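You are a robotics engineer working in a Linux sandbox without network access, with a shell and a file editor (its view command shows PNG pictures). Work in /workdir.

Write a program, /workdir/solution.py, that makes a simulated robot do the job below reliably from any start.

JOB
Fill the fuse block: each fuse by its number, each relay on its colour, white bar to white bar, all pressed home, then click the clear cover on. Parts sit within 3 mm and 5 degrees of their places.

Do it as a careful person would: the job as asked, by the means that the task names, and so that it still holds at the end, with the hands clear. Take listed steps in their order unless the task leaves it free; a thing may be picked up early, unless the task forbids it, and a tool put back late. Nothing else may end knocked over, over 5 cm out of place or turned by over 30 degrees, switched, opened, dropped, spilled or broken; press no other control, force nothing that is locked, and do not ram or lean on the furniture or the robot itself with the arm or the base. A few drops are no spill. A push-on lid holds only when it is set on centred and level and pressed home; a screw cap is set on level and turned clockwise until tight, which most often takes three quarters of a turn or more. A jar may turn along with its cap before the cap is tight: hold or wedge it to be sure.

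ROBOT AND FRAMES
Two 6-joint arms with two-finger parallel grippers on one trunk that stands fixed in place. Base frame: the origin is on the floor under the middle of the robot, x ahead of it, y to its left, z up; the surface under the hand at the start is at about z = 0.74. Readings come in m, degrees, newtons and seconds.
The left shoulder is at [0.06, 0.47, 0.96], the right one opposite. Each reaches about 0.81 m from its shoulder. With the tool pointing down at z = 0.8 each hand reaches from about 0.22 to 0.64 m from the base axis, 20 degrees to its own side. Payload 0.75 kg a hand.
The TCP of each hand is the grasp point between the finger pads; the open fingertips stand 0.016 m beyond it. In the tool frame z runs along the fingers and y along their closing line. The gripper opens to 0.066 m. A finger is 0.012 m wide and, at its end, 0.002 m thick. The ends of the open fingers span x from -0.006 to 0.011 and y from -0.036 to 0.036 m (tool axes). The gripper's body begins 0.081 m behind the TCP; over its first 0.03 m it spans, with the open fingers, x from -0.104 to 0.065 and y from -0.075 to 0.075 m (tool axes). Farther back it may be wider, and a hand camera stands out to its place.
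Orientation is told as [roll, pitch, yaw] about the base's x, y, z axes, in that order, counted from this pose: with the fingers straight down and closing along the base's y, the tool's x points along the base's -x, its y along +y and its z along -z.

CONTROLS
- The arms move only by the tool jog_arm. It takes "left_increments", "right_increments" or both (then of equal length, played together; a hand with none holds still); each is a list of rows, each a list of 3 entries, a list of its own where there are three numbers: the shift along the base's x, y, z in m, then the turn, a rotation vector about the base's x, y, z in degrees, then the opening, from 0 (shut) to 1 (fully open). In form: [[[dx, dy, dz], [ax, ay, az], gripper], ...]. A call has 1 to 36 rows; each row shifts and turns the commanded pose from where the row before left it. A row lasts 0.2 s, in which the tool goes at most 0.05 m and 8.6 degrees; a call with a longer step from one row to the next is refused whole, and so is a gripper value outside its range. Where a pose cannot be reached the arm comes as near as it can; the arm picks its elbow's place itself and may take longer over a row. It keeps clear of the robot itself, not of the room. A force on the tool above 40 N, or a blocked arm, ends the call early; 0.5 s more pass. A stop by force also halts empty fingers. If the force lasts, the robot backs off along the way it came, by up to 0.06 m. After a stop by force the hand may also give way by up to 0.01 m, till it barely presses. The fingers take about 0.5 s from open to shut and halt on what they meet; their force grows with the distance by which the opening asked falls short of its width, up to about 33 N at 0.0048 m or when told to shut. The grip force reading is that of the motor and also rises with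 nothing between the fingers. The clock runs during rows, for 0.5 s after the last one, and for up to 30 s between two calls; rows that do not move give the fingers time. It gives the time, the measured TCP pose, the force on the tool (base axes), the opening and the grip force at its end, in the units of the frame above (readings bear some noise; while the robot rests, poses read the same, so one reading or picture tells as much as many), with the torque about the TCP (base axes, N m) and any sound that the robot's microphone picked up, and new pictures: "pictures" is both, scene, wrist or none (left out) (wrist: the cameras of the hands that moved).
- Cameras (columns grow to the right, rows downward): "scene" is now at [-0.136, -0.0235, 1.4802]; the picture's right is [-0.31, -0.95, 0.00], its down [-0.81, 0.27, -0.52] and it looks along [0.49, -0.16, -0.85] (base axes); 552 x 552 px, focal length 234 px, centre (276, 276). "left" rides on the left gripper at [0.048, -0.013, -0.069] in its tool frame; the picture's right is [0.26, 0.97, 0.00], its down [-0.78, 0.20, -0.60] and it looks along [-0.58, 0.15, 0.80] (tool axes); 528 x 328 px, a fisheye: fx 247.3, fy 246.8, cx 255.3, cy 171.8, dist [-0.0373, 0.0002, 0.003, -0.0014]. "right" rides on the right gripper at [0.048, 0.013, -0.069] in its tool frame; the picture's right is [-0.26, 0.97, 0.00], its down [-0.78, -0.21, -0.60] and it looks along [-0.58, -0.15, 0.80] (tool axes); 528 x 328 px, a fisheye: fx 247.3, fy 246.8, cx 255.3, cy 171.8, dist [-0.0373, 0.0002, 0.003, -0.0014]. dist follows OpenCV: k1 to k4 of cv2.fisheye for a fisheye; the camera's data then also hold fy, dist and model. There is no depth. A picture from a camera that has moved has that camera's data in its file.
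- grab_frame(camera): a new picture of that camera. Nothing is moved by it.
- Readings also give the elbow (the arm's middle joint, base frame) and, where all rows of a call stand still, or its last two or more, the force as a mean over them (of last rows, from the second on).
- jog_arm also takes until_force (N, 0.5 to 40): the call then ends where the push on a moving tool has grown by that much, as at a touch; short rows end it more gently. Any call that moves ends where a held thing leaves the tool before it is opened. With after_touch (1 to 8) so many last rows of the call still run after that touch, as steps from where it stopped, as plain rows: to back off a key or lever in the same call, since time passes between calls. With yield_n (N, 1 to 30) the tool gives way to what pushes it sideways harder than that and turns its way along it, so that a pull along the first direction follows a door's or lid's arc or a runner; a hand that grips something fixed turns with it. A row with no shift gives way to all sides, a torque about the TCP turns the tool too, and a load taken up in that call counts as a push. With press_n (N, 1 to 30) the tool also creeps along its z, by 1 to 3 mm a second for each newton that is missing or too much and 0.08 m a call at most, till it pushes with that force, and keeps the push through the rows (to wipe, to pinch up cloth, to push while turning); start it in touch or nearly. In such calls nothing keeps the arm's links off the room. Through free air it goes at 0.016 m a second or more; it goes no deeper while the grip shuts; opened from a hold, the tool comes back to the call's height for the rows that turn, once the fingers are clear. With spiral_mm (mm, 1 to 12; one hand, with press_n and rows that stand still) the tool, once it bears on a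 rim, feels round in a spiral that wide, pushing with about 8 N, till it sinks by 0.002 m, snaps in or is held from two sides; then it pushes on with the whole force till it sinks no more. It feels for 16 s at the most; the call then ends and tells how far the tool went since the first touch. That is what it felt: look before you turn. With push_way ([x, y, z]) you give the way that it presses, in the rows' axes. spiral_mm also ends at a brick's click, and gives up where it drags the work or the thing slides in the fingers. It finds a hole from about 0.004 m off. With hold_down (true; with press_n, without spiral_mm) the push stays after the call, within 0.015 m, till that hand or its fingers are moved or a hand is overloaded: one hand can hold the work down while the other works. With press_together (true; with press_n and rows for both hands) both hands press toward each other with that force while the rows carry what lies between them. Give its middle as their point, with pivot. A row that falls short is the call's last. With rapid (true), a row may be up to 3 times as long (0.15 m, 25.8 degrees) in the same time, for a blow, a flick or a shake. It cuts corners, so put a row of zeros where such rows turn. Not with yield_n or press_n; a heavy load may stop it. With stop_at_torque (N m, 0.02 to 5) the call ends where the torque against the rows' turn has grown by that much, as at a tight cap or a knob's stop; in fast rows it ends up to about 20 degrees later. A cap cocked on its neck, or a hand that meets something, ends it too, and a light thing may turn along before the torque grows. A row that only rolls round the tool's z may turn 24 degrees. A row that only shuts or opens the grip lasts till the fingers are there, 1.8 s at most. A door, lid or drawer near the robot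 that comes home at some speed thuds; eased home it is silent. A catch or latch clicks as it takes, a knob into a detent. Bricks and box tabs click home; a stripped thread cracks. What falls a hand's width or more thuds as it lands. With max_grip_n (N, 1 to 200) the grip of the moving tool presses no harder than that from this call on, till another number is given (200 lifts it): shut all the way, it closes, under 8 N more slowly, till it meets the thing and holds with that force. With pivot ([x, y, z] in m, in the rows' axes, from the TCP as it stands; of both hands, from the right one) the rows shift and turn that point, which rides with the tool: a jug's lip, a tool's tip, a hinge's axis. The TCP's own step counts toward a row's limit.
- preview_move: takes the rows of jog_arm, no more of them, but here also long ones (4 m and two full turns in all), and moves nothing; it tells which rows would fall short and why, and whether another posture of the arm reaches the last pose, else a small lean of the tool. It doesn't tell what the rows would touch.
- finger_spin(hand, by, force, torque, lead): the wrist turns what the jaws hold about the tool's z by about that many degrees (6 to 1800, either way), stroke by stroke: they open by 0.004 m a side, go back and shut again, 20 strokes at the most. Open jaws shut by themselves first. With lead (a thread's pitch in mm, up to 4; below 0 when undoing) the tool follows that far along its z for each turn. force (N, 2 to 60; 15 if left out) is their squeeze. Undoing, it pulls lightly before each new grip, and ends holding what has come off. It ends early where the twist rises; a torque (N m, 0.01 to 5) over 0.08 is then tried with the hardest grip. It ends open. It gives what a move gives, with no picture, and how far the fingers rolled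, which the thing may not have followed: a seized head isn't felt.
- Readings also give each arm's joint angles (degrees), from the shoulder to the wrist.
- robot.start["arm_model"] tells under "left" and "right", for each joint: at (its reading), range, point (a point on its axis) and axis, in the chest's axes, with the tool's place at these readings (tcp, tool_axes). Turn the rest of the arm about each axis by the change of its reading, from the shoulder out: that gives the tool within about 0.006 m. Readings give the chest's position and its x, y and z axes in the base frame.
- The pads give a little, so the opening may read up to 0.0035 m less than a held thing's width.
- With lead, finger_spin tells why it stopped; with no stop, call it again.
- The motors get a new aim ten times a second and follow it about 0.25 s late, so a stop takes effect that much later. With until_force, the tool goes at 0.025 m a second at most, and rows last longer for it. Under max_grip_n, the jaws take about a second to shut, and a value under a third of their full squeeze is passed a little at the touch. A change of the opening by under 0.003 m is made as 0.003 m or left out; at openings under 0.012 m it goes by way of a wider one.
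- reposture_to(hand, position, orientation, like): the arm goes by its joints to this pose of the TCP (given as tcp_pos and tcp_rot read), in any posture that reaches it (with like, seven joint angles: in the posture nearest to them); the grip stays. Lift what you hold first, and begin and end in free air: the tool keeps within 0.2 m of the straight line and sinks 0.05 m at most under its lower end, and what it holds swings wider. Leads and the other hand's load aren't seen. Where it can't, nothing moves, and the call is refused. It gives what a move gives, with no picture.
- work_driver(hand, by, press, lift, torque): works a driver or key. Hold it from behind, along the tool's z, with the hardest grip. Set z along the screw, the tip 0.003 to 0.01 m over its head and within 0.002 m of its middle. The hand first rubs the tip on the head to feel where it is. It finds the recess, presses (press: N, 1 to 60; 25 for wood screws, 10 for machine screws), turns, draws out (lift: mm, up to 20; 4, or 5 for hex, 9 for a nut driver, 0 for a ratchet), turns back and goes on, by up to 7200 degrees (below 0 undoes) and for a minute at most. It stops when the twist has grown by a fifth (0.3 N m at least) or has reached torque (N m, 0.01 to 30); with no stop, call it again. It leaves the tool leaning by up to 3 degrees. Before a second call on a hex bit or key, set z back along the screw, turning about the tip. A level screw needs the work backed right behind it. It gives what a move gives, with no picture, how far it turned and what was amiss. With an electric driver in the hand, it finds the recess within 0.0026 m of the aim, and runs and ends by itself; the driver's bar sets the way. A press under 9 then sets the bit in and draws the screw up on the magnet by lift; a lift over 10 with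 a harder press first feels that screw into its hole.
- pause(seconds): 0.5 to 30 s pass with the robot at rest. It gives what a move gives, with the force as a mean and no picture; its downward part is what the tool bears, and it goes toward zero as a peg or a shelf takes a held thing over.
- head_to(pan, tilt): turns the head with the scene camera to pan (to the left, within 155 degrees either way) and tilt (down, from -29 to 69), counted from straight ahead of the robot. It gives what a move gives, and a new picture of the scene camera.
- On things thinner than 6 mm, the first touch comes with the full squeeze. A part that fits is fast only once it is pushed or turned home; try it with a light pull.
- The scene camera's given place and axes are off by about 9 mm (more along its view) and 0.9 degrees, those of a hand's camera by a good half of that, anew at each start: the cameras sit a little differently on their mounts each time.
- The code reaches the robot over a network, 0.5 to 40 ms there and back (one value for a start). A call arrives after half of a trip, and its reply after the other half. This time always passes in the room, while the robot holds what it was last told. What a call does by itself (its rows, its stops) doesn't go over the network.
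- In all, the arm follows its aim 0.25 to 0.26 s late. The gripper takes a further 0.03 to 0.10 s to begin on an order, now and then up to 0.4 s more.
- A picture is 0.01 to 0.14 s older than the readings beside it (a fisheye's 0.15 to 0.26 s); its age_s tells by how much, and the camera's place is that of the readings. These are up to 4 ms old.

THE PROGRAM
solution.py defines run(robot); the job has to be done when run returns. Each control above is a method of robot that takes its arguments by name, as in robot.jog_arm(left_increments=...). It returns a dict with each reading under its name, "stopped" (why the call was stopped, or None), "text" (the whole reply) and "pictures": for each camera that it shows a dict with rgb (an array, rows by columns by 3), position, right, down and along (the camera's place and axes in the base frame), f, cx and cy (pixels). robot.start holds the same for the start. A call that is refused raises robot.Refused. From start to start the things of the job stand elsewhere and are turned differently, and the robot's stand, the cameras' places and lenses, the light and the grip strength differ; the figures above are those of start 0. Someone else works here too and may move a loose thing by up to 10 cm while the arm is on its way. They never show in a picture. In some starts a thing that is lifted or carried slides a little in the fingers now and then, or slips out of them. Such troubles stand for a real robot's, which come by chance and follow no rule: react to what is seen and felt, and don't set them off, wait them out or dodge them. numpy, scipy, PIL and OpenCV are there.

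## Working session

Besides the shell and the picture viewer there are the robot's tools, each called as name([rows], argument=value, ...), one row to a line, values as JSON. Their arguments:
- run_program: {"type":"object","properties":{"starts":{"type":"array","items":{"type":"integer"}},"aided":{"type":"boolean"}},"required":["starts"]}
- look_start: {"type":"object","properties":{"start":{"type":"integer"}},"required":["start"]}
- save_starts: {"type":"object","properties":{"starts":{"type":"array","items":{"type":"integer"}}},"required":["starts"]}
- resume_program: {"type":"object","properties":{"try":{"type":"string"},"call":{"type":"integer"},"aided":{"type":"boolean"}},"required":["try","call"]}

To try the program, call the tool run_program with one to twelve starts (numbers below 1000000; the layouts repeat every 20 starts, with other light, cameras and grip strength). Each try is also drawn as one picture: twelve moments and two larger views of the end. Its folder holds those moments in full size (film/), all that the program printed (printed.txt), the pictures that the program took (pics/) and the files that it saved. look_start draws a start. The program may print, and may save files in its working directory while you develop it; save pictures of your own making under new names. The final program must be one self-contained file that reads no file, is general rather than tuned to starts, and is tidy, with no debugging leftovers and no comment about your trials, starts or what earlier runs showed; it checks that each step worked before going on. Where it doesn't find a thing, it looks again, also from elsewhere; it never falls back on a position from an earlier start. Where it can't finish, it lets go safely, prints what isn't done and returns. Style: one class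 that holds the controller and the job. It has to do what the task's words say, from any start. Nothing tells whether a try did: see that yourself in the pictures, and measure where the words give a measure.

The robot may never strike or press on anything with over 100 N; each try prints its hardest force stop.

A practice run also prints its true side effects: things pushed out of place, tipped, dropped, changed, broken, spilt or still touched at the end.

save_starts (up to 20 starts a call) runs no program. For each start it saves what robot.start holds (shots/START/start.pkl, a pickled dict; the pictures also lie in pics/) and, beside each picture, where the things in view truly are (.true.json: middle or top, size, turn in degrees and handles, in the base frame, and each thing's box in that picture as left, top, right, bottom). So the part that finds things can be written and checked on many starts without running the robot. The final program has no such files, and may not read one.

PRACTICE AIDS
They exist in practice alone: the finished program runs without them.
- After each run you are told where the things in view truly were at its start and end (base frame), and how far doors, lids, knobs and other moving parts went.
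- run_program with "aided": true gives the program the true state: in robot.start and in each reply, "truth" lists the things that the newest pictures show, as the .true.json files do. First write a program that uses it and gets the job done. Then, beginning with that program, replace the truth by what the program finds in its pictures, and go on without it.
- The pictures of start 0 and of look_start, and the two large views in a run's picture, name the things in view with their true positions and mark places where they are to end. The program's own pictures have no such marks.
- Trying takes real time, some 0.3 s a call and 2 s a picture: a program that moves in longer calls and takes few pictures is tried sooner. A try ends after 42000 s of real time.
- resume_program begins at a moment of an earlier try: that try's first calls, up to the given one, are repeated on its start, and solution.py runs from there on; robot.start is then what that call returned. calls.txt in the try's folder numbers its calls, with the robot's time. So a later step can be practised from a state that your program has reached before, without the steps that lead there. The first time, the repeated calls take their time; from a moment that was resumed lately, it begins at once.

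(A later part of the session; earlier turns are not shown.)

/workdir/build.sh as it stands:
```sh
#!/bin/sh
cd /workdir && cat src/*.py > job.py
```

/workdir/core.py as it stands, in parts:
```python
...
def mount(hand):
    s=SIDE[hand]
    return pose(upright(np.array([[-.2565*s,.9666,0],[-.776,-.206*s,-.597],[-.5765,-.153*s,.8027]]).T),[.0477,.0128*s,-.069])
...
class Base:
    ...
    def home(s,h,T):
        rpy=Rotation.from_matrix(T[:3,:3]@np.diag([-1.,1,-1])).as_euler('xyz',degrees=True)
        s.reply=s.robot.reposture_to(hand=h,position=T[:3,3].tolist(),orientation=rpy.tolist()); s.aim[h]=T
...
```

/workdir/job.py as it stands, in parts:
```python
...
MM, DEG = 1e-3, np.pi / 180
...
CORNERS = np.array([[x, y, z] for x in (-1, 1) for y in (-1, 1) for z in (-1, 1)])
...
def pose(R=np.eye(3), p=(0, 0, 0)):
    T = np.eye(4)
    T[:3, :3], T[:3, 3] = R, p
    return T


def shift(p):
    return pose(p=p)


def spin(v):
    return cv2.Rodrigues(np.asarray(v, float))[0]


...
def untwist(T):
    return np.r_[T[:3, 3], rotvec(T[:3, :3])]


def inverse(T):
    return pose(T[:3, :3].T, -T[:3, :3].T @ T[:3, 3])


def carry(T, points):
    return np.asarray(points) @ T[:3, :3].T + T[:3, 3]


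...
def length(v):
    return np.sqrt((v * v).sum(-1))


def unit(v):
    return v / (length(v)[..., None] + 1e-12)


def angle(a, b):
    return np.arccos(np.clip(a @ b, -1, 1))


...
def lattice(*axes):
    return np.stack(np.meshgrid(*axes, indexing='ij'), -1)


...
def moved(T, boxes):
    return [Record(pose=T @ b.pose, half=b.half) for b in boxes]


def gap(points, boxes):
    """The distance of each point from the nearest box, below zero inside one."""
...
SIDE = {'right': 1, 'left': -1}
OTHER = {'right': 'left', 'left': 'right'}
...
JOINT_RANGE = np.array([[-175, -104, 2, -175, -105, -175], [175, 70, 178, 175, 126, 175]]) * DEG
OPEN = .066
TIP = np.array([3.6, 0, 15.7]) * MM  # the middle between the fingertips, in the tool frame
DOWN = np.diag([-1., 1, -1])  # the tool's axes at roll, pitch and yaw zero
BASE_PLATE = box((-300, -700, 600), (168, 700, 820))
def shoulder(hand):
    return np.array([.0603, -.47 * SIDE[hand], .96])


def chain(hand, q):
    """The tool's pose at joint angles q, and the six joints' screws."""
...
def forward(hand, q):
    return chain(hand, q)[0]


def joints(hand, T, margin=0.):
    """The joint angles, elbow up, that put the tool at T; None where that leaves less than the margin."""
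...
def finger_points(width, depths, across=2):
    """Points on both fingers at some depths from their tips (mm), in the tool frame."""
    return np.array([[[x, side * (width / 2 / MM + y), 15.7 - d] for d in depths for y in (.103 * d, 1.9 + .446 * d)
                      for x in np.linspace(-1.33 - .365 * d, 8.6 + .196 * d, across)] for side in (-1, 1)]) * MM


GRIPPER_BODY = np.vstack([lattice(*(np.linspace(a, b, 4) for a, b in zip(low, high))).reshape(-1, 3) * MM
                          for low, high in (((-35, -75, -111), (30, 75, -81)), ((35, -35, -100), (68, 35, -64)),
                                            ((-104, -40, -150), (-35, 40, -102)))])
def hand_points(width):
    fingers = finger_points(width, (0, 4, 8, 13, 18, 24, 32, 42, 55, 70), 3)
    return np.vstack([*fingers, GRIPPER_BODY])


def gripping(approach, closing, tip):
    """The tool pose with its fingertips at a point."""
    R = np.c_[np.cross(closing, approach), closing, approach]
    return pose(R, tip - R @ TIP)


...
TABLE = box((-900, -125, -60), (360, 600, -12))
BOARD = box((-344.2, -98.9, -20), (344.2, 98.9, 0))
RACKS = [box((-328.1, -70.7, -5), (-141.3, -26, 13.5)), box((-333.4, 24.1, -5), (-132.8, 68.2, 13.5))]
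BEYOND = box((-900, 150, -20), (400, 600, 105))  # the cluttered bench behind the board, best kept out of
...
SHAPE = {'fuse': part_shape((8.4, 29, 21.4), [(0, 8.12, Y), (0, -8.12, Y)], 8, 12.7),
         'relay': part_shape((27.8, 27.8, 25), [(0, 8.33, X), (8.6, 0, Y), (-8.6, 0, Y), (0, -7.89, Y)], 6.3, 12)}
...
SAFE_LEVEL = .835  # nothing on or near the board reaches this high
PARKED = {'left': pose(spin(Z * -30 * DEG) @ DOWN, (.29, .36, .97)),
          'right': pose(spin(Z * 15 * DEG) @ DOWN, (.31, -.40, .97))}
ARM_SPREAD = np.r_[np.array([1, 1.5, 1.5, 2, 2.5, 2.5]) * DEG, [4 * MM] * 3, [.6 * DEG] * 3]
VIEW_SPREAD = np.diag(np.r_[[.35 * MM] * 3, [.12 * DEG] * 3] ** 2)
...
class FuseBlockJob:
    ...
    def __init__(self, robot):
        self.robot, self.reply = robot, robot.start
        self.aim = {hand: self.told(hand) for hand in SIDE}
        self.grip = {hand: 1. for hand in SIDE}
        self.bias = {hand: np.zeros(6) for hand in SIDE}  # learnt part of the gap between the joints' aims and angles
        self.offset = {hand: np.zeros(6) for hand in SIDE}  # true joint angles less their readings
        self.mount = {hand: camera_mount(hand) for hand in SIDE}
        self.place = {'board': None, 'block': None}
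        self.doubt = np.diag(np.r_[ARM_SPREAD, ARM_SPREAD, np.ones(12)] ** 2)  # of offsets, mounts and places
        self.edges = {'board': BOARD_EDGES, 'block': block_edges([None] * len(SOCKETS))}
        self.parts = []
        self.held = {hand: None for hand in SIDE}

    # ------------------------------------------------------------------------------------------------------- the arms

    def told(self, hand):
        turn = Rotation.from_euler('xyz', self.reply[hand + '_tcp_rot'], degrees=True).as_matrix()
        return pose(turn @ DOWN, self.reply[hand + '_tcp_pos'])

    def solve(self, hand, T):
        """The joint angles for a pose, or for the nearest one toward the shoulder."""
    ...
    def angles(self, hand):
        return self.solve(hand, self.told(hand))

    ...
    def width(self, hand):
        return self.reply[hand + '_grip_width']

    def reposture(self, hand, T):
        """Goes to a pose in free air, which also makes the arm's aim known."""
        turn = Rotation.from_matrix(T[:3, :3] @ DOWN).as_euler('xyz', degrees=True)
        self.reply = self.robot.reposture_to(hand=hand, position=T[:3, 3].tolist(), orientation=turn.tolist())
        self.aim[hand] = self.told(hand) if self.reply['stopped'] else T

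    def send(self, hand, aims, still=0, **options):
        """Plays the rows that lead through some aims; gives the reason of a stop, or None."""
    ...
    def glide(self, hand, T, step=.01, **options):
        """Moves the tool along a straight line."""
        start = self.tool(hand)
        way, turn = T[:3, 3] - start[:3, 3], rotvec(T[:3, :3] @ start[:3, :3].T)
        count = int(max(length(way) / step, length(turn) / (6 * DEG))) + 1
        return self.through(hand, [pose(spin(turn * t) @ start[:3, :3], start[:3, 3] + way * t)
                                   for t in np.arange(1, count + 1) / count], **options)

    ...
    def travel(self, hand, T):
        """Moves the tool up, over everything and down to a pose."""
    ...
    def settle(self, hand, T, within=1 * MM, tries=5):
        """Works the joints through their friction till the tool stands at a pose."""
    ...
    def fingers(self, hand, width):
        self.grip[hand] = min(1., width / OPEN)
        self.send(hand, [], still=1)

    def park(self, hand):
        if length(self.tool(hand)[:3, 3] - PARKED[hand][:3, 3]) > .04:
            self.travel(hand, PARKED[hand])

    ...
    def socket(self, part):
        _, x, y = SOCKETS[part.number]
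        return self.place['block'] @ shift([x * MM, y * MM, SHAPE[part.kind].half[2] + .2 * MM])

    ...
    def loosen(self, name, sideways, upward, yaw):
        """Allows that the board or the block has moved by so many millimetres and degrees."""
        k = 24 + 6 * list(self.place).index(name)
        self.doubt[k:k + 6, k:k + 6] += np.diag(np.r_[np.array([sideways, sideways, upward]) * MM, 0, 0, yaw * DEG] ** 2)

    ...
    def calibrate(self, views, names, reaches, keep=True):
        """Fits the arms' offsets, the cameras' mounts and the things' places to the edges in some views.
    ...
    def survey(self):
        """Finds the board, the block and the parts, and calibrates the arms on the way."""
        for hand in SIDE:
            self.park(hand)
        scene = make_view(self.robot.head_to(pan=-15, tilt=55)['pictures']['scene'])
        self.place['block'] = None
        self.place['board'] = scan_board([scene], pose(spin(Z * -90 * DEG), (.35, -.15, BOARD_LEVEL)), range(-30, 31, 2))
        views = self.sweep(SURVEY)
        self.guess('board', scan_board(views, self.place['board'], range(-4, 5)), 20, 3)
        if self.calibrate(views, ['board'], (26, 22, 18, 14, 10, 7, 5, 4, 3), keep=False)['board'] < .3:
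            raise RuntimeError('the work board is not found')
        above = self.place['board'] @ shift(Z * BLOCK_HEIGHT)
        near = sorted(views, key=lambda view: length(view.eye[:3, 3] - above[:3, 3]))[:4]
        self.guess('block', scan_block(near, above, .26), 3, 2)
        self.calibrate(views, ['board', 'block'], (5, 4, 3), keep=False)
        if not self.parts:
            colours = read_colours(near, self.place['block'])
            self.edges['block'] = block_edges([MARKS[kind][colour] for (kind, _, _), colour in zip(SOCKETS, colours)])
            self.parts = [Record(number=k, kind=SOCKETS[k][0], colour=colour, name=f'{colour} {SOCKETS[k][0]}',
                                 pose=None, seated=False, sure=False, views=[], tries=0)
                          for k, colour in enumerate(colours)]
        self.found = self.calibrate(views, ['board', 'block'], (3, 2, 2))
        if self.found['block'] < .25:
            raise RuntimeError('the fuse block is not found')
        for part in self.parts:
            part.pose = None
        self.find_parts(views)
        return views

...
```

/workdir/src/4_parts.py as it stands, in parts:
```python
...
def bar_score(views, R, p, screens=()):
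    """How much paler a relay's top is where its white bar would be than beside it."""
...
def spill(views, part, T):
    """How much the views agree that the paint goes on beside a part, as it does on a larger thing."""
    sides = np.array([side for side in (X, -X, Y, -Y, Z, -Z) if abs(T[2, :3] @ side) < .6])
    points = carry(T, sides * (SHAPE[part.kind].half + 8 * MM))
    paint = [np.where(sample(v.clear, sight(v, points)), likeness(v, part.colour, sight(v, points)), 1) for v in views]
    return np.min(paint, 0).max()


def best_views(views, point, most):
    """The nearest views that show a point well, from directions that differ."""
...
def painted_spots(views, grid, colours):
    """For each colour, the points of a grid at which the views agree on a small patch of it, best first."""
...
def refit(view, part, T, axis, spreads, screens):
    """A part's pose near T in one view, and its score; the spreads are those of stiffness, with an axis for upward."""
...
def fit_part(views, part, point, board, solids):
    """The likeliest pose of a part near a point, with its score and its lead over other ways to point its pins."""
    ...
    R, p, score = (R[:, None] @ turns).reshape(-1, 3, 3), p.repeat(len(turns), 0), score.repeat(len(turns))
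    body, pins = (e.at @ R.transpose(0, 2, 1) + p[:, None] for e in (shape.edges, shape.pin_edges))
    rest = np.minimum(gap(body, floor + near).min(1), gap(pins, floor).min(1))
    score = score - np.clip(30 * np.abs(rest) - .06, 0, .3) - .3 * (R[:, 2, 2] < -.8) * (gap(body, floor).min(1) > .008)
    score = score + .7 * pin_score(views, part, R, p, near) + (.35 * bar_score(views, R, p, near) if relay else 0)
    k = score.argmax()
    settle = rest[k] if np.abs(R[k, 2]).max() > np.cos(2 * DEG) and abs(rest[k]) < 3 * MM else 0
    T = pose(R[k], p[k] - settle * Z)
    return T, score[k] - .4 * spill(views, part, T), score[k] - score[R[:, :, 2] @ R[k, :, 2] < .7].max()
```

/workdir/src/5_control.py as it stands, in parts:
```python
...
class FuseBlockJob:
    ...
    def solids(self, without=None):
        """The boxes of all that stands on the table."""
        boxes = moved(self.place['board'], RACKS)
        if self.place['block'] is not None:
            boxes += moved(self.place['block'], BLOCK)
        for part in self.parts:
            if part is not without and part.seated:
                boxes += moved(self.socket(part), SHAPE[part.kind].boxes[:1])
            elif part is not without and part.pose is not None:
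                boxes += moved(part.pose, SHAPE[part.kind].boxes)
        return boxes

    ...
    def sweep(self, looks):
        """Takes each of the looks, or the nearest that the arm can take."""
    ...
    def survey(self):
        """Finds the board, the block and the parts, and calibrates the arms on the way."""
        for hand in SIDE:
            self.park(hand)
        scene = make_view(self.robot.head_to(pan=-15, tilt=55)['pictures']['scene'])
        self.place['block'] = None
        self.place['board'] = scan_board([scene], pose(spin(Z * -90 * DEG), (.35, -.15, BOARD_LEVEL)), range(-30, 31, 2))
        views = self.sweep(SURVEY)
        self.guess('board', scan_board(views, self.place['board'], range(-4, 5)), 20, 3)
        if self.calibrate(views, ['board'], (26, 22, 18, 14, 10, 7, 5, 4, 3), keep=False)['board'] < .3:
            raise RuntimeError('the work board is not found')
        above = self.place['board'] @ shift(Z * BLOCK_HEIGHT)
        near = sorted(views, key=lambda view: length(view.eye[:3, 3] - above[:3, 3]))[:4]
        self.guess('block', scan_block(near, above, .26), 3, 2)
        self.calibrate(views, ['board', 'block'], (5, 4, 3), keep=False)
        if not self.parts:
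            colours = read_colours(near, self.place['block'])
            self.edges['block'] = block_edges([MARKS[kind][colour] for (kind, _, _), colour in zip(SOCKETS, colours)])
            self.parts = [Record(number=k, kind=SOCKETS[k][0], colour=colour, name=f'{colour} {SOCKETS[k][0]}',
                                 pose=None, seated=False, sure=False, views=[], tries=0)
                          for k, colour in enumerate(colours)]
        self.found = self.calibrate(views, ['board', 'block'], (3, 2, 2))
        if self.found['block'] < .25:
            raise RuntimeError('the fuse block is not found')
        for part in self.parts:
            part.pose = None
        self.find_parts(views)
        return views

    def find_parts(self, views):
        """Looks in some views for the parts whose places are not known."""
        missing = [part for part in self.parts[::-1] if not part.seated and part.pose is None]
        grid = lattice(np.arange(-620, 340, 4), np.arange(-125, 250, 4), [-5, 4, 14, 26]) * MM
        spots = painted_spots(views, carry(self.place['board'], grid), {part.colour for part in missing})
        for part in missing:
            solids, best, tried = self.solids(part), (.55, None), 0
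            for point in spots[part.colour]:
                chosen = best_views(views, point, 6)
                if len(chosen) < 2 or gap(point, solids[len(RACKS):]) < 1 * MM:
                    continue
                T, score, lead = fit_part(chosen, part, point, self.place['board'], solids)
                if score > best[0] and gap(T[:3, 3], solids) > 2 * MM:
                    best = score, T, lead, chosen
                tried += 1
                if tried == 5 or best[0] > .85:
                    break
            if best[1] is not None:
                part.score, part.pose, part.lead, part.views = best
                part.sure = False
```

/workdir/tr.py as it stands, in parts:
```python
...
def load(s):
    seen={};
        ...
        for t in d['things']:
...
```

```bash
cd /workdir && python3 - <<'E'
p='src/4_parts.py'; s=open(p).read()
s=s.replace("    return T, score[k] - .4 * spill(views, part, T), score[k] - score[R[:, :, 2] @ R[k, :, 2] < .7].max()",
"    lead = score[k] - score[R[:, :, 2] @ R[k, :, 2] < .7].max()\n    return T, score[k] - (.4 * spill(views, part, T) if T[2, 2] < .99 else 0), lead")
s+='''# -------------------------------------------------------------------------------------------------------------- grasps

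MOST_LEAN = 36 * DEG  # of the tool from upright, so that the gripper's body stays off the table


def grasp_list(kind):
    """Ways to take a part: the tool's pose in the part's frame, slanted about the closing line and rolled across it.

    A grasp from the top lets the right hand insert the part; one from the side lets the left hand give it over.
    """
    half, out = SHAPE[kind].half, []
    for closing in (X, -X, Y, -Y):
        size = 2 * half @ np.abs(closing)
        for slant, roll, deep in lattice(range(-175, 181, 5), (0, -15, 15), (3, 0, -3, -6)).reshape(-1, 3):
            approach = spin(closing * slant * DEG) @ -Z
            bite = half @ np.abs(approach) + deep * MM - size / 2 * abs(roll) * DEG
            tool = pose(spin(np.cross(closing, approach) * roll * DEG)) @ gripping(approach, closing, approach * deep * MM)
            if bite > 7 * MM and (slant or deep <= 0):
                use = 'right' if slant == 0 else 'left' if tool[2, 0] > .96 and abs(slant) == 90 and size > .02 else None
                out.append(Record(tool=tool, size=size, use=use, cost=abs(roll) / 5 + max(0, 13 - bite / MM) / 2))
    return out


GRASPS = {kind: grasp_list(kind) for kind in SHAPE}


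def topples(kind, hold):
    """For a part in the hand: each turn about its z that makes x a face to lie on, and how far it falls to lie so."""
    for turn in range(0, 360, 90 if kind == 'relay' else 180):
        R = spin(Z * turn * DEG)
        fall = max(0, angle(hold[:3, :3] @ R[:, 0], Z) - MOST_LEAN)
        if fall < (26 if kind == 'relay' else 58) * DEG:
            yield pose(R), fall


'''
open(p,'w').write(s)

p='src/5_control.py'; s=open(p).read()
old=s[s.index("    def find_parts(self, views):"):]
new='''    def find_parts(self, views, missing, around=None):
        """Looks in some views for parts: all over the bench, or round one point."""
        grid = lattice(np.arange(-620, 340, 4), np.arange(-125, 250, 4), [-5, 4, 14, 24, 33]) * MM
        if around is not None:
            grid = lattice(*[np.arange(-132, 133, 4)] * 2, [-5, 4, 14, 24, 33, 44]) * MM
            grid += carry(inverse(self.place['board']), around) * [1, 1, 0]
        spots = painted_spots(views, carry(self.place['board'], grid), {part.colour for part in missing})
        for part in missing:
            part.pose = None
        for part in missing:
            solids, best, tried = self.solids(part), .55, 0
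            for point in sorted(spots[part.colour], key=lambda p: around is not None and length(p - around) > .02):
                chosen = best_views(views, point, 6)
                if len(chosen) < 2 or gap(point, solids[len(RACKS):]) < 1 * MM:
                    continue
                T, score, lead = fit_part(chosen, part, point, self.place['board'], solids)
                score -= .3 * any(length(T[:3, 3] - p) < .015 for p in part.decoys)
                if score > best and gap(T[:3, 3], solids) > 2 * MM:
                    best, part.pose, part.lead = score, T, lead
                tried += 1
                if tried == 8 or best > .8:
                    break
            part.score = best

'''
s=s.replace(old,new)
s=s.replace('''        for part in self.parts:
            part.pose = None
        self.find_parts(views)
''','''        self.find_parts(views, [part for part in self.parts[::-1] if not part.seated])
''')
s=s.replace("pose=None, seated=False, sure=False, views=[], tries=0)","pose=None, seated=False, decoys=[], failed=[])")
open(p,'w').write(s)
E
cat > src/6_job.py <<'E'
    def inspect(self, part):
        """Finds a part anew in close views from several sides of its last known place."""
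        centre, board, views = part.pose[:3, 3], self.place['board'], []
        hand = min(SIDE, key=lambda h: length(shoulder(h) - centre))
        x, y, _ = carry(inverse(board), centre) / MM
        first = np.arctan2(*carry(inverse(board), shoulder(hand))[1::-1] - [y * MM, x * MM]) / DEG
        for sides in ((-100, 0, 100), (160, 50, -50)):
            views += self.sweep({hand: [(x, y, first + side, 28, 165) for side in sides]})
            self.find_parts(views, [part], centre)
            if part.pose is not None and part.lead > .1 and length(part.pose[:3, 3] - centre) < .04:
                return
        if part.pose is None:
            part.decoys.append(centre)
            raise RuntimeError(f'the {part.name} is not where it was')

    # ------------------------------------------------------------------------------------------------------- planning

    def obstacles(self, part, centre):
        """What a hand may meet near a point; the fingertips may come right down to the board and the table."""
        floor = moved(shift(-2 * MM * Z), self.floor())
        return [b for b in floor + self.solids(part) if gap(centre, [b]) < .13]

    def strain(self, hand, T, width, obstacles):
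        """How awkward a tool pose near things is; infinite where the hand does not fit or reach."""
        if any(joints(hand, at, 4 * DEG) is None for at in (T, T @ shift(-HOVER * Z), shift(HOVER * Z) @ T)):
            return np.inf
        points = carry(T, hand_points(width))
        room, body = gap(points, obstacles), len(GRIPPER_BODY)
        room = min(room[:-body].min(), room[-body:].min() - 5 * MM, gap(points, [BASE_PLATE]).min() - 11 * MM)
        if room < 1.2 * MM:
            return np.inf
        return (max(0, 4 - room / MM) + (joints(hand, T, 12 * DEG) is None) + angle(-T[:3, 2], Z) / DEG / 25
                + max(0, -gap(points, moved(self.place['board'], [BEYOND])).min()) / .012)

    def grasps(self, part, hand, at, direct):
        """The grasps that a hand can take on a part at some pose, best first."""
        found, obstacles = [], self.obstacles(part, at[:3, 3])
        for grasp in GRASPS[part.kind]:
            if (grasp.use == hand) == direct and -at[2, :3] @ grasp.tool[:3, 2] > np.cos(MOST_LEAN):
                T, rolled = at @ grasp.tool, abs(grasp.tool[:3, 1]).max() < .99
                again = sum(h == hand and length(untwist(inverse(T) @ F) * [50, 50, 50, 1, 1, 1]) < .5
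                            for h, F in part.failed)
                for spare, cost in ((.013, 0),) if rolled else ((.009, 0), (.005, 2)):
                    cost += grasp.cost + 8 * again + self.strain(hand, T, grasp.size + spare, obstacles)
                    if cost < np.inf:
                        found.append(Record(hand=hand, tool=grasp.tool, size=grasp.size, opening=grasp.size + spare,
                                            direct=direct, cost=cost))
        return sorted(found, key=lambda grasp: grasp.cost)

    def resting_places(self, part):
        """Free, flat places where the part could lie on its x face and the left hand could take it, best first."""
        board, shape, found = self.place['board'], SHAPE[part.kind], []
        ground, others = [TABLE, BOARD] + RACKS, moved(inverse(board), self.solids(part)[len(RACKS):])
        for x, y, yaw in lattice(range(-490, -100, 15), (-48, -24, -1, 24, 48), range(0, 360, 30)).reshape(-1, 3):
            T = pose(spin(Z * yaw * DEG) @ spin(Y * 90 * DEG), [x * MM, y * MM, 0])
            under = carry(T, np.vstack([shape.points, CORNERS * shape.half + CORNERS * [0, 5, 5] * MM]))
            level = np.max([np.where((np.abs(under - b.pose[:3, 3]) < b.half)[:, :2].all(1), b.pose[2, 3] + b.half[2], -1)
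                            for b in ground], 0)
            T[2, 3] = level.max() + shape.half[0]
            room = gap(under + T[2, 3] * Z, others).min()
            if np.ptp(level[:8]) < MM and level.max() < level[0] + MM and room > .012 and (level[0] < .01 or y < 0):
                around = T[:3, 3] + CORNERS * [.028, .028, 0] - (shape.half[0] - 2 * MM) * Z
                uneven = np.ptp(gap(around, ground)) > 1.5 * MM
                found.append((2 * uneven + max(0, .04 - room) / .008 + abs(y) / 60 + abs(x + 380) / 150, board @ T))
        return sorted(found, key=lambda place: place[0])

    def plan_laying(self, part, hand, hold, opening, places):
        """The cost, the tool's pose and the part's pose at rest, for laying down a part that is held so."""
        best = np.inf, None, None
        for turn, fall in topples(part.kind, hold):
            for place in places:
                if place.cost + fall / (8 * DEG) >= best[0]:
                    break
                flat = place.pose @ inverse(turn)
                T = flat @ inverse(hold)
                T = pose(spin(unit(np.cross(T[:3, 2], -Z)) * fall), flat[:3, 3]) @ shift(-flat[:3, 3]) @ T
                low = carry(T @ hold, SHAPE[part.kind].points)[:, 2].min()
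                T = shift(Z * (flat[2, 3] - SHAPE[part.kind].half[0] - low + .5 * MM)) @ T
                if joints(hand, T) is None:
                    continue
                if place.retake is None:
                    place.retake = min([g.cost for g in self.grasps(part, 'left', place.pose, True)], default=np.inf)
                cost = place.cost + fall / (8 * DEG) + place.retake
                if cost < best[0]:
                    cost += self.strain(hand, T, opening, self.obstacles(part, flat[:3, 3]))
                    best = min(best, (cost, T, flat), key=lambda plan: plan[0])
        return best
E
echo ok
```

```text
ok
```

```bash
cd /workdir && python3 - <<'E'
p='src/4_parts.py'; s=open(p).read()
s=s[:s.index("# -------------------------------------------------------------------------------------------------------------- grasps")]
s+='''# -------------------------------------------------------------------------------------------------------------- grasps

MOST_LEAN = 36 * DEG  # of the tool from upright, so that the gripper's body stays off the table


def grasp_list(kind):
    """Ways to take a part: the tool's pose in the part's frame, slanted about the closing line and rolled across it.

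    A grasp from the top serves the right hand to insert the part; one from the side serves the left to hand it over.
    """
    half, out = SHAPE[kind].half, []
    for closing in (X, -X, Y, -Y):
        size = 2 * half @ np.abs(closing)
        for slant, roll, deep in lattice(range(-175, 181, 5), (0, -15, 15), (3, 0, -3, -6)).reshape(-1, 3):
            approach = spin(closing * slant * DEG) @ -Z
            bite, skew = half @ np.abs(approach) + deep * MM, size / 2 * abs(roll) * DEG
            if bite - skew > 7 * MM and (slant or deep <= 0):
                tool = gripping(approach, closing, approach * deep * MM)
                serves = 'right' if slant == 0 else 'left' if tool[2, 0] > .9999 and size > .02 else None
                out.append(Record(tool=pose(spin(tool[:3, 0] * roll * DEG)) @ tool, size=size, serves=serves, roll=roll,
                                  bite=bite + skew, cost=abs(roll) / 5 + max(0, 13 - (bite - skew) / MM) / 2))
    return out


GRASPS = {kind: grasp_list(kind) for kind in SHAPE}
DIRECT_GRASPS = {(kind, hand): [g for g in GRASPS[kind] if g.serves == hand] for kind in SHAPE for hand in SIDE}


def between_pads(hold):
    """A thing's pose in the tool frame once the pads have squared and centred it."""
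    axis = hold[:3, np.abs(hold[1, :3]).argmax()]
    axis = axis * np.sign(axis[1])
    return pose(spin(unit(np.cross(axis, Y)) * angle(axis, Y)) @ hold[:3, :3], hold[:3, 3] * [1, 0, 1])


def topples(kind, hold):
    """For a part in the hand: each turn about its z that makes x a face to lie on, and how far it falls to lie so."""
    for turn in range(0, 360, 90 if kind == 'relay' else 180):
        R = spin(Z * turn * DEG)
        fall = max(0, angle(hold[:3, :3] @ R[:, 0], Z) - MOST_LEAN)
        if fall < (27 if kind == 'relay' else 58) * DEG:
            yield pose(R), fall


'''
open(p,'w').write(s)
p='src/5_control.py'; s=open(p).read()
s=s.replace("PARKED = {","HOVER = .045  # how far before a grasp the hand stops to look\nPARKED = {")
s=s.replace("ARM_SPREAD =","""# A part is handed over with its top turned up and toward the right arm, and its x toward the left hand's fingertips.
ACROSS = unit(np.array([.12, 1, 0]))
MEETING = pose(np.c_[-unit(Z + ACROSS), np.cross(ACROSS, Z), unit(Z - ACROSS)], (.33, 0, .87))
ARM_SPREAD =""")
s=s.replace("        self.held = {hand: None for hand in SIDE}\n","        self.held = {hand: None for hand in SIDE}\n        self.surveyed = self.covered = False\n")
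s=s.replace("""        self.found = self.calibrate(views, ['board', 'block'], (3, 2, 2))
        if self.found['block'] < .25:""","""        if self.calibrate(views, ['board', 'block'], (3, 2, 2))['block'] < .25:""")
s=s.replace("""if not part.seated])
        return views
""","""if not part.seated])
        self.surveyed = True
""")
open(p,'w').write(s)
E
cat > src/6_job.py <<'E'
    def inspect(self, part):
        """Finds a part anew in close views from several sides of its last known place."""
        centre, back, views = part.pose[:3, 3], inverse(self.place['board']), []
        hand = min(SIDE, key=lambda h: length(shoulder(h) - centre))
        (x, y, _), home = carry(back, centre) / MM, back[:3, :3] @ (shoulder(hand) - centre)
        for sides in ((-100, 0, 100), (160, 50, -50)):
            views += self.sweep({hand: [(x, y, np.arctan2(home[1], home[0]) / DEG + side, 28, 165) for side in sides]})
            self.find_parts(views, [part], centre)
            if part.pose is not None and part.lead > .1 and length(part.pose[:3, 3] - centre) < .04:
                return
        if part.pose is None:
            part.decoys.append(centre)
            raise RuntimeError(f'the {part.name} is not where it was')

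    def follow_block(self, view):
        """Corrects the block's place from a view of it."""
        self.loosen('block', .7, .1, .5)
        if self.calibrate([view], ['block'], (6, 4, 3, 2, 2))['block'] < .3:
            self.surveyed = False
            raise RuntimeError('the fuse block is not where it was')

    # ------------------------------------------------------------------------------------------------------- planning

    def obstacles(self, part, centre):
        """What a hand may meet near a point; the fingertips may come right down to the board and the table."""
        return [b for b in moved(shift(-2 * MM * Z), self.floor()) + self.solids(part) if gap(centre, [b]) < .13]

    def strain(self, hand, T, width, obstacles):
        """How awkward a tool pose near things is; infinite where the hand does not fit or reach."""
        if any(joints(hand, at, 4 * DEG) is None for at in (T, T @ shift(-HOVER * Z), shift(HOVER * Z) @ T)):
            return np.inf
        points = carry(T, hand_points(width))
        room, body = gap(points, obstacles), len(GRIPPER_BODY)
        room = min(room[:-body].min(), room[-body:].min() - 5 * MM, gap(points, [BASE_PLATE]).min() - 11 * MM)
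        if room < 1.2 * MM:
            return np.inf
        return (max(0, 3 - room / MM) + (joints(hand, T, 12 * DEG) is None) + angle(-T[:3, 2], Z) / DEG / 25
                + max(0, -gap(points, moved(self.place['board'], [BEYOND])).min()) / .012)

    def grasps(self, part, hand, at, choices):
        """Those of some grasps that a hand can take on a part at a pose, with their openings and costs."""
        found, obstacles = [], self.obstacles(part, at[:3, 3])
        for grasp in choices:
            if -at[2, :3] @ grasp.tool[:3, 2] > np.cos(MOST_LEAN):
                T = at @ grasp.tool
                again = sum(h == hand and length(untwist(inverse(T) @ F) * [50, 50, 50, 1, 1, 1]) < .5
                            for h, F in part.failed)
                for spare, cost in ((.013, 0),) if grasp.roll else ((.009, 0), (.005, 2)):
                    cost += grasp.cost + 4 * again + self.strain(hand, T, grasp.size + spare, obstacles)
                    if cost < np.inf:
                        found.append(Record(**{**vars(grasp), 'cost': cost}, hand=hand, opening=grasp.size + spare))
        return found

    def resting_places(self, part):
        """Free, flat places where the part could lie on its x face and the left hand could take it, best first."""
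        board, shape, found = self.place['board'], SHAPE[part.kind], []
        ground, others = [TABLE, BOARD] + RACKS, moved(inverse(board), self.solids(part)[len(RACKS):])
        spots = lattice(range(-490, -100, 15), (-48, -24, -1, 24, 48), [0]).reshape(-1, 1, 3) * MM
        for yaw in range(0, 360, 30):
            R = spin(Z * yaw * DEG) @ spin(Y * 90 * DEG)
            body = CORNERS * shape.half
            under = spots + np.vstack([body, shape.pin_edges.at, body + CORNERS * 5 * MM, body + CORNERS * .018]) @ R.T
            level = np.max([np.where((np.abs(under - b.pose[:3, 3]) < b.half)[..., :2].all(-1),
                                     b.pose[2, 3] + b.half[2], -1) for b in ground], 0)
            under[..., 2] = level[:, :1] + shape.half[0]
            for spot, heights, room in zip(spots[:, 0], level, gap(under[:, :-8], others).min(1)):
                flat = np.ptp(heights[:8]) < MM and heights[:-8].max() < heights[0] + MM
                if flat and room > .008 and (heights[0] < .01 or spot[1] < 0):
                    T = board @ pose(R, spot + (heights[0] + shape.half[0]) * Z)
                    retake = self.grasps(part, 'left', T, DIRECT_GRASPS[part.kind, 'left'])
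                    if retake:
                        found.append(Record(pose=T, cost=min(g.cost for g in retake) + 2 * (np.ptp(heights) > MM)
                                            + max(0, .035 - room) / .008 + abs(spot[1]) / .06 + abs(spot[0] + .4) * 4))
        return sorted(found, key=lambda place: place.cost)

    def plan_laying(self, part, hand, hold, places):
        """The cost, the tool's pose and the part's pose at rest, for laying down a part that is held so."""
        best, shape = (np.inf, None, None), SHAPE[part.kind]
        opening = 2 * shape.half @ np.abs(hold[1, :3]) + .009
        for turn, fall in topples(part.kind, hold):
            for place in places:
                if place.cost + fall / (8 * DEG) + .7 >= best[0]:
                    break
                flat = place.pose @ inverse(turn)
                T = flat @ inverse(hold)
                T = pose(spin(unit(np.cross(T[:3, 2], -Z)) * fall), flat[:3, 3]) @ shift(-flat[:3, 3]) @ T
                lowest = min(carry(T @ hold, shape.points)[:, 2].min(),
                             carry(T, finger_points(opening, [0]))[..., 2].min() + MM)
                T = shift(Z * (flat[2, 3] - shape.half[0] - lowest + .5 * MM)) @ T
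                cost = place.cost + fall / (8 * DEG) + self.strain(hand, T, opening, self.obstacles(part, flat[:3, 3]))
                if cost < best[0]:
                    best = cost, T, flat
        return best

    def plan(self, part):
        """The best grasp on a part: one that leads on to its socket, or else one from which it can be laid down anew."""
        options = [g for hand in SIDE for g in self.grasps(part, hand, part.pose, DIRECT_GRASPS[part.kind, hand])]
        if min((g.cost for g in options), default=np.inf) > 8:
            places = self.resting_places(part)
            for hand in SIDE:
                ways = [(g.cost + fall / (8 * DEG), between_pads(inverse(g.tool)), g)
                        for g in self.grasps(part, hand, part.pose, [g for g in GRASPS[part.kind] if g.serves != hand])
                        for _, fall in topples(part.kind, between_pads(inverse(g.tool)))]
                for _, hold, grasp in sorted(ways, key=lambda way: way[0])[:12]:
                    cost = grasp.cost + 4 + self.plan_laying(part, hand, hold, places)[0]
                    options.append(Record(**{**vars(grasp), 'cost': cost}))
        return min((g for g in options if g.cost < np.inf), key=lambda g: g.cost + 2 * (g.hand == 'left'), default=None)

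    # ------------------------------------------------------------------------------------------------------- handling

    def take(self, hand, T, size, bite):
        """Brings the open fingers from a little way back to a pose and shuts them on a thing of some size."""
        opening, near = OPEN * self.grip[hand], T @ shift(-(bite + 4 * MM) * Z)
        self.glide(hand, near)
        self.settle(hand, near)
        self.glide(hand, T, step=2.5 * MM, until_force=11)
        trouble = 'the fingers met something on their way'
        if (inverse(T) @ self.tool(hand))[2, 3] > -3.5 * MM:
            self.fingers(hand, 0)
            if self.grips(hand, size):
                return
            trouble = 'the fingers did not shut on the right thing'
            self.fingers(hand, opening)
        self.glide(hand, T @ shift(-HOVER * Z))
        raise RuntimeError(trouble)

    def grips(self, hand, size):
        return -3.7 * MM < self.width(hand) - size < 1.5 * MM

    def note_hold(self, hand, part, size, direct):
        shape = SHAPE[part.kind]
        self.held[hand] = Record(part=part, size=size, direct=direct, points=shape.points, boxes=shape.boxes,
                                 hold=between_pads(inverse(self.tool(hand)) @ part.pose))

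    def check_hold(self, hand):
        """Looks how the part lies between the fingers now; gives the view."""
        held, view = self.held[hand], self.look(hand)
        if not self.grips(hand, held.size):
            self.held[hand] = None
            self.surveyed = False
            raise RuntimeError(f'the {held.part.name} has slipped from the {hand} hand')
        tool = view.eye @ inverse(self.mount[hand])
        T, score = refit(view, held.part, tool @ held.hold, tool[:3, 1], (3, .7, 1, 8), [])
        if score > .4:
            held.hold = inverse(tool) @ T
        return view

    def pick(self, part, grasp):
        hand, T = grasp.hand, part.pose @ grasp.tool
        self.park(OTHER[hand])
        self.grip[hand] = grasp.opening / OPEN
        part.failed.append((hand, T))
        self.travel(hand, T @ shift(-HOVER * Z))
        seen, score = refit(self.look(hand), part, part.pose, Z, (3, .7, 1.5, 4), self.solids(part))
        if score < .45:
            raise RuntimeError(f'the {part.name} is not where it was')
        part.pose = seen
        self.take(hand, seen @ grasp.tool, grasp.size, grasp.bite)
        self.note_hold(hand, part, grasp.size, grasp.serves == hand)
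        self.glide(hand, shift(HOVER * Z) @ self.tool(hand), step=6 * MM)
        part.pose = None
        self.check_hold(hand)
        part.failed.pop()

    def release(self, hand):
        """Opens the fingers a little and draws them back."""
        self.fingers(hand, self.held[hand].size + .008)
        self.held[hand] = None
        self.glide(hand, self.tool(hand) @ shift(-HOVER * Z), step=6 * MM)

    def lay(self, hand):
        """Lays the part in a hand flat at a place where the left hand can take it from the side."""
        held, part = self.held[hand], self.held[hand].part
        self.park(OTHER[hand])
        places = self.resting_places(part)
        for look in (True, False):
            _, T, flat = self.plan_laying(part, hand, held.hold, places)
            if T is None:
                raise RuntimeError(f'there is no place to lay the {part.name} down')
            self.travel(hand, shift(.035 * Z) @ T)
            if look:
                before = held.hold
                self.check_hold(hand)
                if length(untwist(inverse(before) @ held.hold) * [1, 1, 1, .025, .025, .025]) < 2 * MM:
                    break
        self.glide(hand, shift(8 * MM * Z) @ T)
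        self.settle(hand, shift(8 * MM * Z) @ T, 2 * MM)
        self.glide(hand, T, step=2 * MM, until_force=9)
        part.pose = flat
        self.release(hand)

    def hand_over(self):
        """The right hand takes the part from the top while the left holds it from the side."""
        held, part = self.held['left'], self.held['left'].part
        half = SHAPE[part.kind].half
        self.park('right')
        turn = max((pose(spin(Z * a * DEG)) for a in range(0, 360, 90)), key=lambda t: (held.hold @ t)[2, 0])
        meeting = MEETING @ inverse(turn)
        self.travel('left', meeting @ inverse(held.hold))
        self.check_hold('left')
        part.pose = self.tool('left') @ held.hold
        grasp, size = turn @ gripping(-Z, X, np.zeros(3)), 2 * half @ np.abs(turn[:3, 0])
        self.grip['right'] = (size + .013) / OPEN
        try:
            self.travel('right', part.pose @ grasp @ shift(-2 * HOVER * Z))
            self.glide('right', part.pose @ grasp @ shift(-HOVER * Z))
            part.pose, score = refit(self.look('right'), part, part.pose, part.pose[:3, 2], (4, 2, 3, 3), [])
            if score < .35:
                raise RuntimeError(f'the right hand does not see the {part.name}')
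            self.take('right', part.pose @ grasp, size, half[2])
            self.note_hold('right', part, size, True)
            self.fingers('left', held.size + .016)
            self.held['left'] = None
        finally:
            part.pose = None
            self.glide('right', self.tool('right') @ shift(-1.5 * HOVER * Z))
        self.park('left')
        self.check_hold('right')

    def press(self, hand, **options):
        """Presses down where the hand stands; tells whether something clicked."""
        self.send(hand, [], still=3, push_way=[0, 0, -1], **options)
        return self.clicked()

    def clicked(self):
        return any('snap' in line or 'click' in line for line in self.reply['text'].split('\n') if 'heard' in line)

    def push(self, hand, force):
        """Pushes straight down with some force beyond the present one, through the joints' give."""
        screws = chain(hand, self.angles(hand))[1]
        lever = (screws[:3] + np.cross(screws[3:].T, self.tool(hand)[:3, 3]).T)[2]
        q = self.solve(hand, self.aim[hand])
        self.send(hand, [forward(hand, q - lever * force * t / JOINT_STIFFNESS) for t in (.25, .5, .75, 1)], still=1)
        return self.clicked()

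    def seat(self, held):
        """The tool's pose with the part at home; a fuse goes in either way round."""
        turns = (0, 180) if held.part.kind == 'fuse' else (0,)
        poses = [self.socket(held.part) @ pose(spin(Z * turn * DEG)) @ inverse(held.hold) for turn in turns]
        return min(poses, key=lambda T: abs(self.solve('right', T)[5]))

    def insert(self):
        """Feels the part in the right hand into its socket and presses it home."""
        hand, held = 'right', self.held['right']
        part, pins = held.part, SHAPE[held.part.kind].pin_length
        self.park('left')
        if part.kind == 'relay':
            view = self.check_hold(hand)
            ways = [held.hold @ pose(spin(Z * turn * DEG)) for turn in range(0, 360, 90)]
            T = view.eye @ inverse(self.mount[hand]) @ ways
            bars = bar_score([view], T[:, :3, :3], T[:, :3, 3])
            held.hold = ways[bars.argmax()]
        self.travel(hand, shift(Z * (pins + .04)) @ self.seat(held))
        for height in (.012, .003):
            self.follow_block(self.check_hold(hand))
            T = shift(Z * (pins + height)) @ self.seat(held)
            self.glide(hand, T)
            self.settle(hand, T, .7 * MM if height < .01 else 1.5 * MM)
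        clicked = self.press(hand, press_n=30, spiral_mm=3)
        if not clicked and self.tool(hand)[2, 3] - self.seat(held)[2, 3] < pins - 4 * MM:
            for force in (30, 8, 8):
                if self.push(hand, force):
                    break
        entered = self.tool(hand)[2, 3] - self.seat(held)[2, 3] < pins - 4 * MM
        if entered:
            self.fingers(hand, held.size + .007)
            self.held[hand] = None
        self.send(hand, [shift(Z * .035) @ self.aim[hand]])
        self.reposture(hand, self.told(hand))
        if not entered:
            raise RuntimeError(f'the {part.name} did not find its socket')
        part.seated = True

    # --------------------------------------------------------------------------------------------------------- the job

    def step(self):
        """Does what comes next."""
        hand = next((hand for hand in SIDE if self.held[hand]), None)
        left = sorted((part for part in self.parts if not part.seated), key=lambda part: len(part.failed))
        known = [part for part in left if part.pose is not None]
        if not self.surveyed:
            self.survey()
        elif hand and not self.held[hand].direct:
            self.lay(hand)
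        elif hand == 'left':
            self.hand_over()
        elif hand == 'right':
            self.insert()
        elif known:
            part = known[0]
            if part.failed or part.pose[2, 2] < .999:
                self.inspect(part)
            grasp = self.plan(part)
            if grasp is None:
                part.failed.append((None, part.pose))
                raise RuntimeError(f'the {part.name} cannot be grasped as it lies')
            self.pick(part, grasp)
        elif left:
            self.surveyed = False
            raise RuntimeError('not found: ' + ', '.join(part.name for part in left))
        else:
            self.covered = True

    def run(self):
        for hand in SIDE:
            self.reposture(hand, PARKED[hand])
        setbacks = 0
        while not self.covered and setbacks < 6:
            try:
                self.step()
            except (RuntimeError, self.robot.Refused) as trouble:
                print('Setback:', trouble)
                setbacks += 1
E
python3 - <<'E'
p='/workdir/src/2_things.py'
p='/workdir/src/1_geometry.py'; s=open(p).read()
s=s.replace("OPEN = .066\n","JOINT_STIFFNESS = np.array([240, 240, 240, 100, 100, 100])  # N m a radian\nOPEN = .066\n")
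open(p,'w').write(s)
E
./build.sh; cat > t_plan.py <<'E'
import sys,pickle,time; sys.path.insert(0,'/workdir')
t0=time.time()
from job import *
print('import',time.time()-t0)
np.set_printoptions(suppress=True,precision=1,linewidth=160)
def describe(s,p,g):
    if g is None: return 'NONE'
    T=p.pose@g.tool; out='%s %s c%.1f lean%.0f sz%.0f+%.0f roll%d bite%.0f'%(g.hand[0],'direct' if g.serves==g.hand else 'LAY',g.cost,angle(-T[:3,2],Z)/DEG,g.size*1000,(g.opening-g.size)*1000,g.roll,g.bite*1000)
    if g.serves!=g.hand:
        hold=between_pads(inverse(g.tool)); c,L,flat=s.plan_laying(p,g.hand,hold,s.resting_places(p))
        out+=' -> %s fall %.0f'%(carry(inverse(s.place['board']),flat[:3,3])*1000,min(f for _,f in topples(p.kind,hold))/DEG)
    return out
if __name__=='__main__':
  for run in sys.argv[1:]:
    s=pickle.load(open(f'runs/{run}/state.pkl','rb')); s=s[0] if isinstance(s,tuple) else s
    for p in s.parts:
        p.failed=[]; p.decoys=[]
    for p in s.parts:
        if p.pose is None: print(p.name,'missing'); continue
        t0=time.time(); g=s.plan(p); dt=time.time()-t0
        print('%-12s'%p.name,p.pose[:3,3]*1000,'tilt %.0f'%(np.arccos(p.pose[2,2])/DEG),describe(s,p,g),'%.1fs'%dt)
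        if g: p.seated=True
E
python3 t_plan.py 018_start40 018_start53
```

```text
import 0.7151744365692139
green fuse   [264.3 128.3 744.1] tilt 90 l direct c2.9 lean0 sz29+9 roll0 bite7 0.0s
yellow fuse  [284.2 -38.4 776.1] tilt 0 r direct c1.2 lean0 sz8+9 roll0 bite11 0.0s
red fuse     [284.4 -69.3 776.1] tilt 0 r direct c1.2 lean0 sz8+9 roll0 bite11 0.0s
blue fuse    [259.1 186.  744.1] tilt 90 l direct c3.9 lean0 sz29+9 roll0 bite7 0.0s
yellow fuse  [ 284.7 -100.7  776.1] tilt 0 r direct c1.2 lean0 sz8+9 roll0 bite11 0.0s
orange fuse  [283.7  -7.3 776.1] tilt 0 r direct c1.2 lean0 sz8+9 roll0 bite11 0.0s
blue relay   [378.6   0.7 777.9] tilt 0 r direct c0.3 lean0 sz28+9 roll0 bite12 0.0s
grey relay   [451.7 -99.8 753.9] tilt 90 r LAY c7.5 lean20 sz28+9 roll0 bite14 -> [-385.    -1.     1.9] fall 0 10.3s
green relay  [414.3 135.7 753.8] tilt 90 l direct c0.4 lean0 sz28+9 roll0 bite14 0.0s
brown relay  [378.6 -49.3 777.9] tilt 0 r direct c0.3 lean0 sz28+9 roll0 bite12 0.0s
green fuse   [590.9 -70.5 751.5] tilt 147 r LAY c28.4 lean29 sz29+13 roll15 bite16 -> [-115.   -48.     4.2] fall 0 2.4s
yellow fuse  [345.5  48.5 776.2] tilt 0 r direct c2.2 lean0 sz29+9 roll0 bite11 0.0s
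red fuse     [388.3  24.5 756.3] tilt 90 l LAY c14.8 lean25 sz29+5 roll0 bite8 -> [-400.    -1.    -7.8] fall 0 2.4s
blue fuse    [346.4 203.5 776.2] tilt 0 l LAY c12.1 lean35 sz29+9 roll0 bite14 -> [-400.    -1.    -7.8] fall 19 5.2s
yellow fuse  [384.8  94.8 756.2] tilt 90 NONE 1.7s
orange fuse  [345.9 141.7 776.2] tilt 0 l LAY c12.1 lean35 sz29+9 roll0 bite14 -> [-400.    -1.    -7.8] fall 19 8.3s
blue relay   [440.6 148.9 778. ] tilt 0 l LAY c9.2 lean35 sz28+9 roll0 bite21 -> [-400.    -1.     1.9] fall 19 11.7s
grey relay   [520.   72.6 753.9] tilt 90 l LAY c7.0 lean15 sz28+9 roll0 bite14 -> [-400.    -1.     1.9] fall 0 9.0s
green relay  [515.6 235.6 757.3] tilt 117 l LAY c6.4 lean8 sz28+9 roll0 bite16 -> [-400.    -1.     1.9] fall 0 10.8s
brown relay  [440.   99.1 778. ] tilt 0 l LAY c9.2 lean35 sz28+9 roll0 bite21 -> [-400.    -1.     1.9] fall 19 14.6s
```

```bash
cd /workdir && python3 - <<'E'
p='src/4_parts.py'; s=open(p).read()
old=s[s.index("def grasp_list(kind):"):s.index("GRASPS = {kind")]
new='''def grasp_list(kind):
    """Ways to take a part: the tool's pose in the part's frame, slanted about the closing line and rolled across it.

    A grasp from the top serves the right hand to insert the part; one from the side serves the left to hand it over.
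    A fuse that lies hemmed in can also be pinched between its top and the end of a pin.
    """
    shape, out = SHAPE[kind], []
    lines = [(s * axis, -Z, np.zeros(3), 0) for axis in (X, Y) for s in (-1, 1)]
    if kind == 'fuse':
        lines += [(s * Z, X, np.array([0, y * MM, -shape.pin_length / 2]), 3) for s in (-1, 1) for _, y, _ in shape.pins]
    for closing, straight, middle, cost in lines:
        size = np.ptp(shape.points @ closing)
        for slant, roll, deep in lattice(range(-175, 181, 5), (0, -15, 15), (3, 0, -3, -6)).reshape(-1, 3):
            approach = spin(closing * slant * DEG) @ straight
            bite, skew = shape.half @ np.abs(approach) + deep * MM, size / 2 * abs(roll) * DEG
            if cost and (deep < 3 or abs(approach[0]) < .9) or bite - skew < 7 * MM or approach[2] == -1 and deep > 0:
                continue
            tool = gripping(approach, closing, middle + approach * deep * MM)
            serves = 'right' if approach[2] == -1 else 'left' if tool[2, 0] > .9999 and size > .02 else None
            out.append(Record(tool=pose(spin(tool[:3, 0] * roll * DEG)) @ tool, size=size, serves=serves, roll=roll,
                              bite=bite + skew, cost=cost + abs(roll) / 5 + max(0, 13 - (bite - skew) / MM) / 2))
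    return out


'''
s=s.replace(old,new)
s=s.replace('''def between_pads(hold):
    """A thing's pose in the tool frame once the pads have squared and centred it."""
    axis = hold[:3, np.abs(hold[1, :3]).argmax()]
    axis = axis * np.sign(axis[1])
    return pose(spin(unit(np.cross(axis, Y)) * angle(axis, Y)) @ hold[:3, :3], hold[:3, 3] * [1, 0, 1])
''','''def between_pads(hold, points):
    """A thing's pose in the tool frame once the pads have squared and centred it."""
    axis = hold[:3, np.abs(hold[1, :3]).argmax()]
    axis = axis * np.sign(axis[1])
    T = pose(spin(unit(np.cross(axis, Y)) * angle(axis, Y)) @ hold[:3, :3], hold[:3, 3])
    return shift(-Y * (carry(T, points)[:, 1].min() + carry(T, points)[:, 1].max()) / 2) @ T
''')
open(p,'w').write(s)
p='src/6_job.py'; s=open(p).read()
s=s.replace('''        """Free, flat places where the part could lie on its x face and the left hand could take it, best first."""''','''        """Free, flat places where the part could lie on its x face, best first."""''')
old=s[s.index("                    T = board @ pose(R, spot + (heights"):s.index("        return sorted(found, key=lambda place: place.cost)")]
s=s.replace(old,'''                    cost = 2 * (np.ptp(heights) > MM) + max(0, .035 - room) / .008 + length((spot + .41 * X) * [4, 16, 0])
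                    found.append(Record(pose=board @ pose(R, spot + (heights[0] + shape.half[0]) * Z), cost=cost))
''')
old=s[s.index("    def plan_laying("):s.index("    # ------------------------------------------------------------------------------------------------------- handling")]
new='''    def plan_laying(self, part, hand, hold, places):
        """The cost, the tool's pose and the part's pose at rest, for laying it where the left hand can take it."""
        best, shape = (np.inf, None, None), SHAPE[part.kind]
        opening = np.ptp(carry(hold, shape.points)[:, 1]) + .009
        for turn, fall in topples(part.kind, hold):
            lean = angle((hold @ turn)[:3, 0], Z) - fall
            for place in places:
                if place.cost + (fall / 8 + lean / 25) / DEG + .3 >= best[0]:
                    break
                flat = place.pose @ inverse(turn)
                T = flat @ inverse(hold)
                T = pose(spin(unit(np.cross(T[:3, 2], -Z)) * fall), flat[:3, 3]) @ shift(-flat[:3, 3]) @ T
                if joints(hand, T, 4 * DEG) is None:
                    continue
                lowest = min(carry(T @ hold, shape.points)[:, 2].min(),
                             carry(T, finger_points(opening, [0]))[..., 2].min() + MM)
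                T = shift(Z * (flat[2, 3] - shape.half[0] - lowest + .5 * MM)) @ T
                cost = place.cost + fall / 8 / DEG + self.strain(hand, T, opening, self.obstacles(part, flat[:3, 3]))
                if cost < best[0] and any(g.cost < 6 for g in self.grasps(part, 'left', place.pose,
                                                                          DIRECT_GRASPS[part.kind, 'left'])):
                    best = cost, T, flat
        return best

    def plan(self, part):
        """The best grasp on a part: one that leads on to its socket, or else one from which it can be laid down anew."""
        options = [g for hand in SIDE for g in self.grasps(part, hand, part.pose, DIRECT_GRASPS[part.kind, hand])]
        if min((g.cost for g in options), default=np.inf) > 8:
            places = self.resting_places(part)
            for hand in SIDE:
                ways = []
                for grasp in self.grasps(part, hand, part.pose, [g for g in GRASPS[part.kind] if g.serves != hand]):
                    hold = between_pads(inverse(grasp.tool), SHAPE[part.kind].points)
                    ways += [(grasp.cost + fall / 8 / DEG, hold, grasp) for _, fall in topples(part.kind, hold)]
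                for least, hold, grasp in sorted(ways, key=lambda way: way[0])[:16]:
                    if all(least + 5.5 < g.cost for g in options):
                        cost = grasp.cost + 5 + self.plan_laying(part, hand, hold, places)[0]
                        options.append(Record(**{**vars(grasp), 'cost': cost}))
        return min((g for g in options if g.cost < np.inf), key=lambda g: g.cost + 2 * (g.hand == 'left'), default=None)

'''
s=s.replace(old,new)
s=s.replace("hold=between_pads(inverse(self.tool(hand)) @ part.pose))","hold=between_pads(inverse(self.tool(hand)) @ part.pose, shape.points))")
open(p,'w').write(s)
E
sed -i 's/between_pads(inverse(g.tool))/between_pads(inverse(g.tool),SHAPE[p.kind].points)/' t_plan.py
./build.sh;python3 t_plan.py 018_start40 018_start53 | grep -v direct
```

```text
import 0.7782926559448242
grey relay   [451.7 -99.8 753.9] tilt 90 r LAY c8.5 lean20 sz28+9 roll0 bite14 -> [-385.    -1.     1.9] fall 0 1.1s
green fuse   [590.9 -70.5 751.5] tilt 147 r LAY c26.0 lean29 sz29+13 roll15 bite16 -> [-115.   -48.     4.2] fall 0 0.3s
red fuse     [388.3  24.5 756.3] tilt 90 l LAY c10.9 lean5 sz34+9 roll0 bite8 -> [-415.    -1.    -7.8] fall 0 3.6s
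blue fuse    [346.4 203.5 776.2] tilt 0 l LAY c10.2 lean35 sz29+9 roll0 bite14 -> [-415.    -1.    -7.8] fall 19 0.9s
yellow fuse  [384.8  94.8 756.2] tilt 90 l LAY c10.9 lean5 sz34+9 roll0 bite8 -> [-415.    -1.    -7.8] fall 0 2.2s
orange fuse  [345.9 141.7 776.2] tilt 0 l LAY c10.2 lean35 sz29+9 roll0 bite14 -> [-415.    -1.    -7.8] fall 19 1.7s
blue relay   [440.6 148.9 778. ] tilt 0 l LAY c10.2 lean35 sz28+9 roll0 bite21 -> [-415.    -1.     1.9] fall 19 1.1s
grey relay   [520.   72.6 753.9] tilt 90 l LAY c8.0 lean15 sz28+9 roll0 bite14 -> [-415.    -1.     1.9] fall 0 0.4s
green relay  [515.6 235.6 757.3] tilt 117 l LAY c7.4 lean8 sz28+9 roll0 bite16 -> [-415.    -1.     1.9] fall 0 0.5s
brown relay  [440.   99.1 778. ] tilt 0 l LAY c10.2 lean35 sz28+9 roll0 bite21 -> [-415.    -1.     1.9] fall 19 1.8s
```

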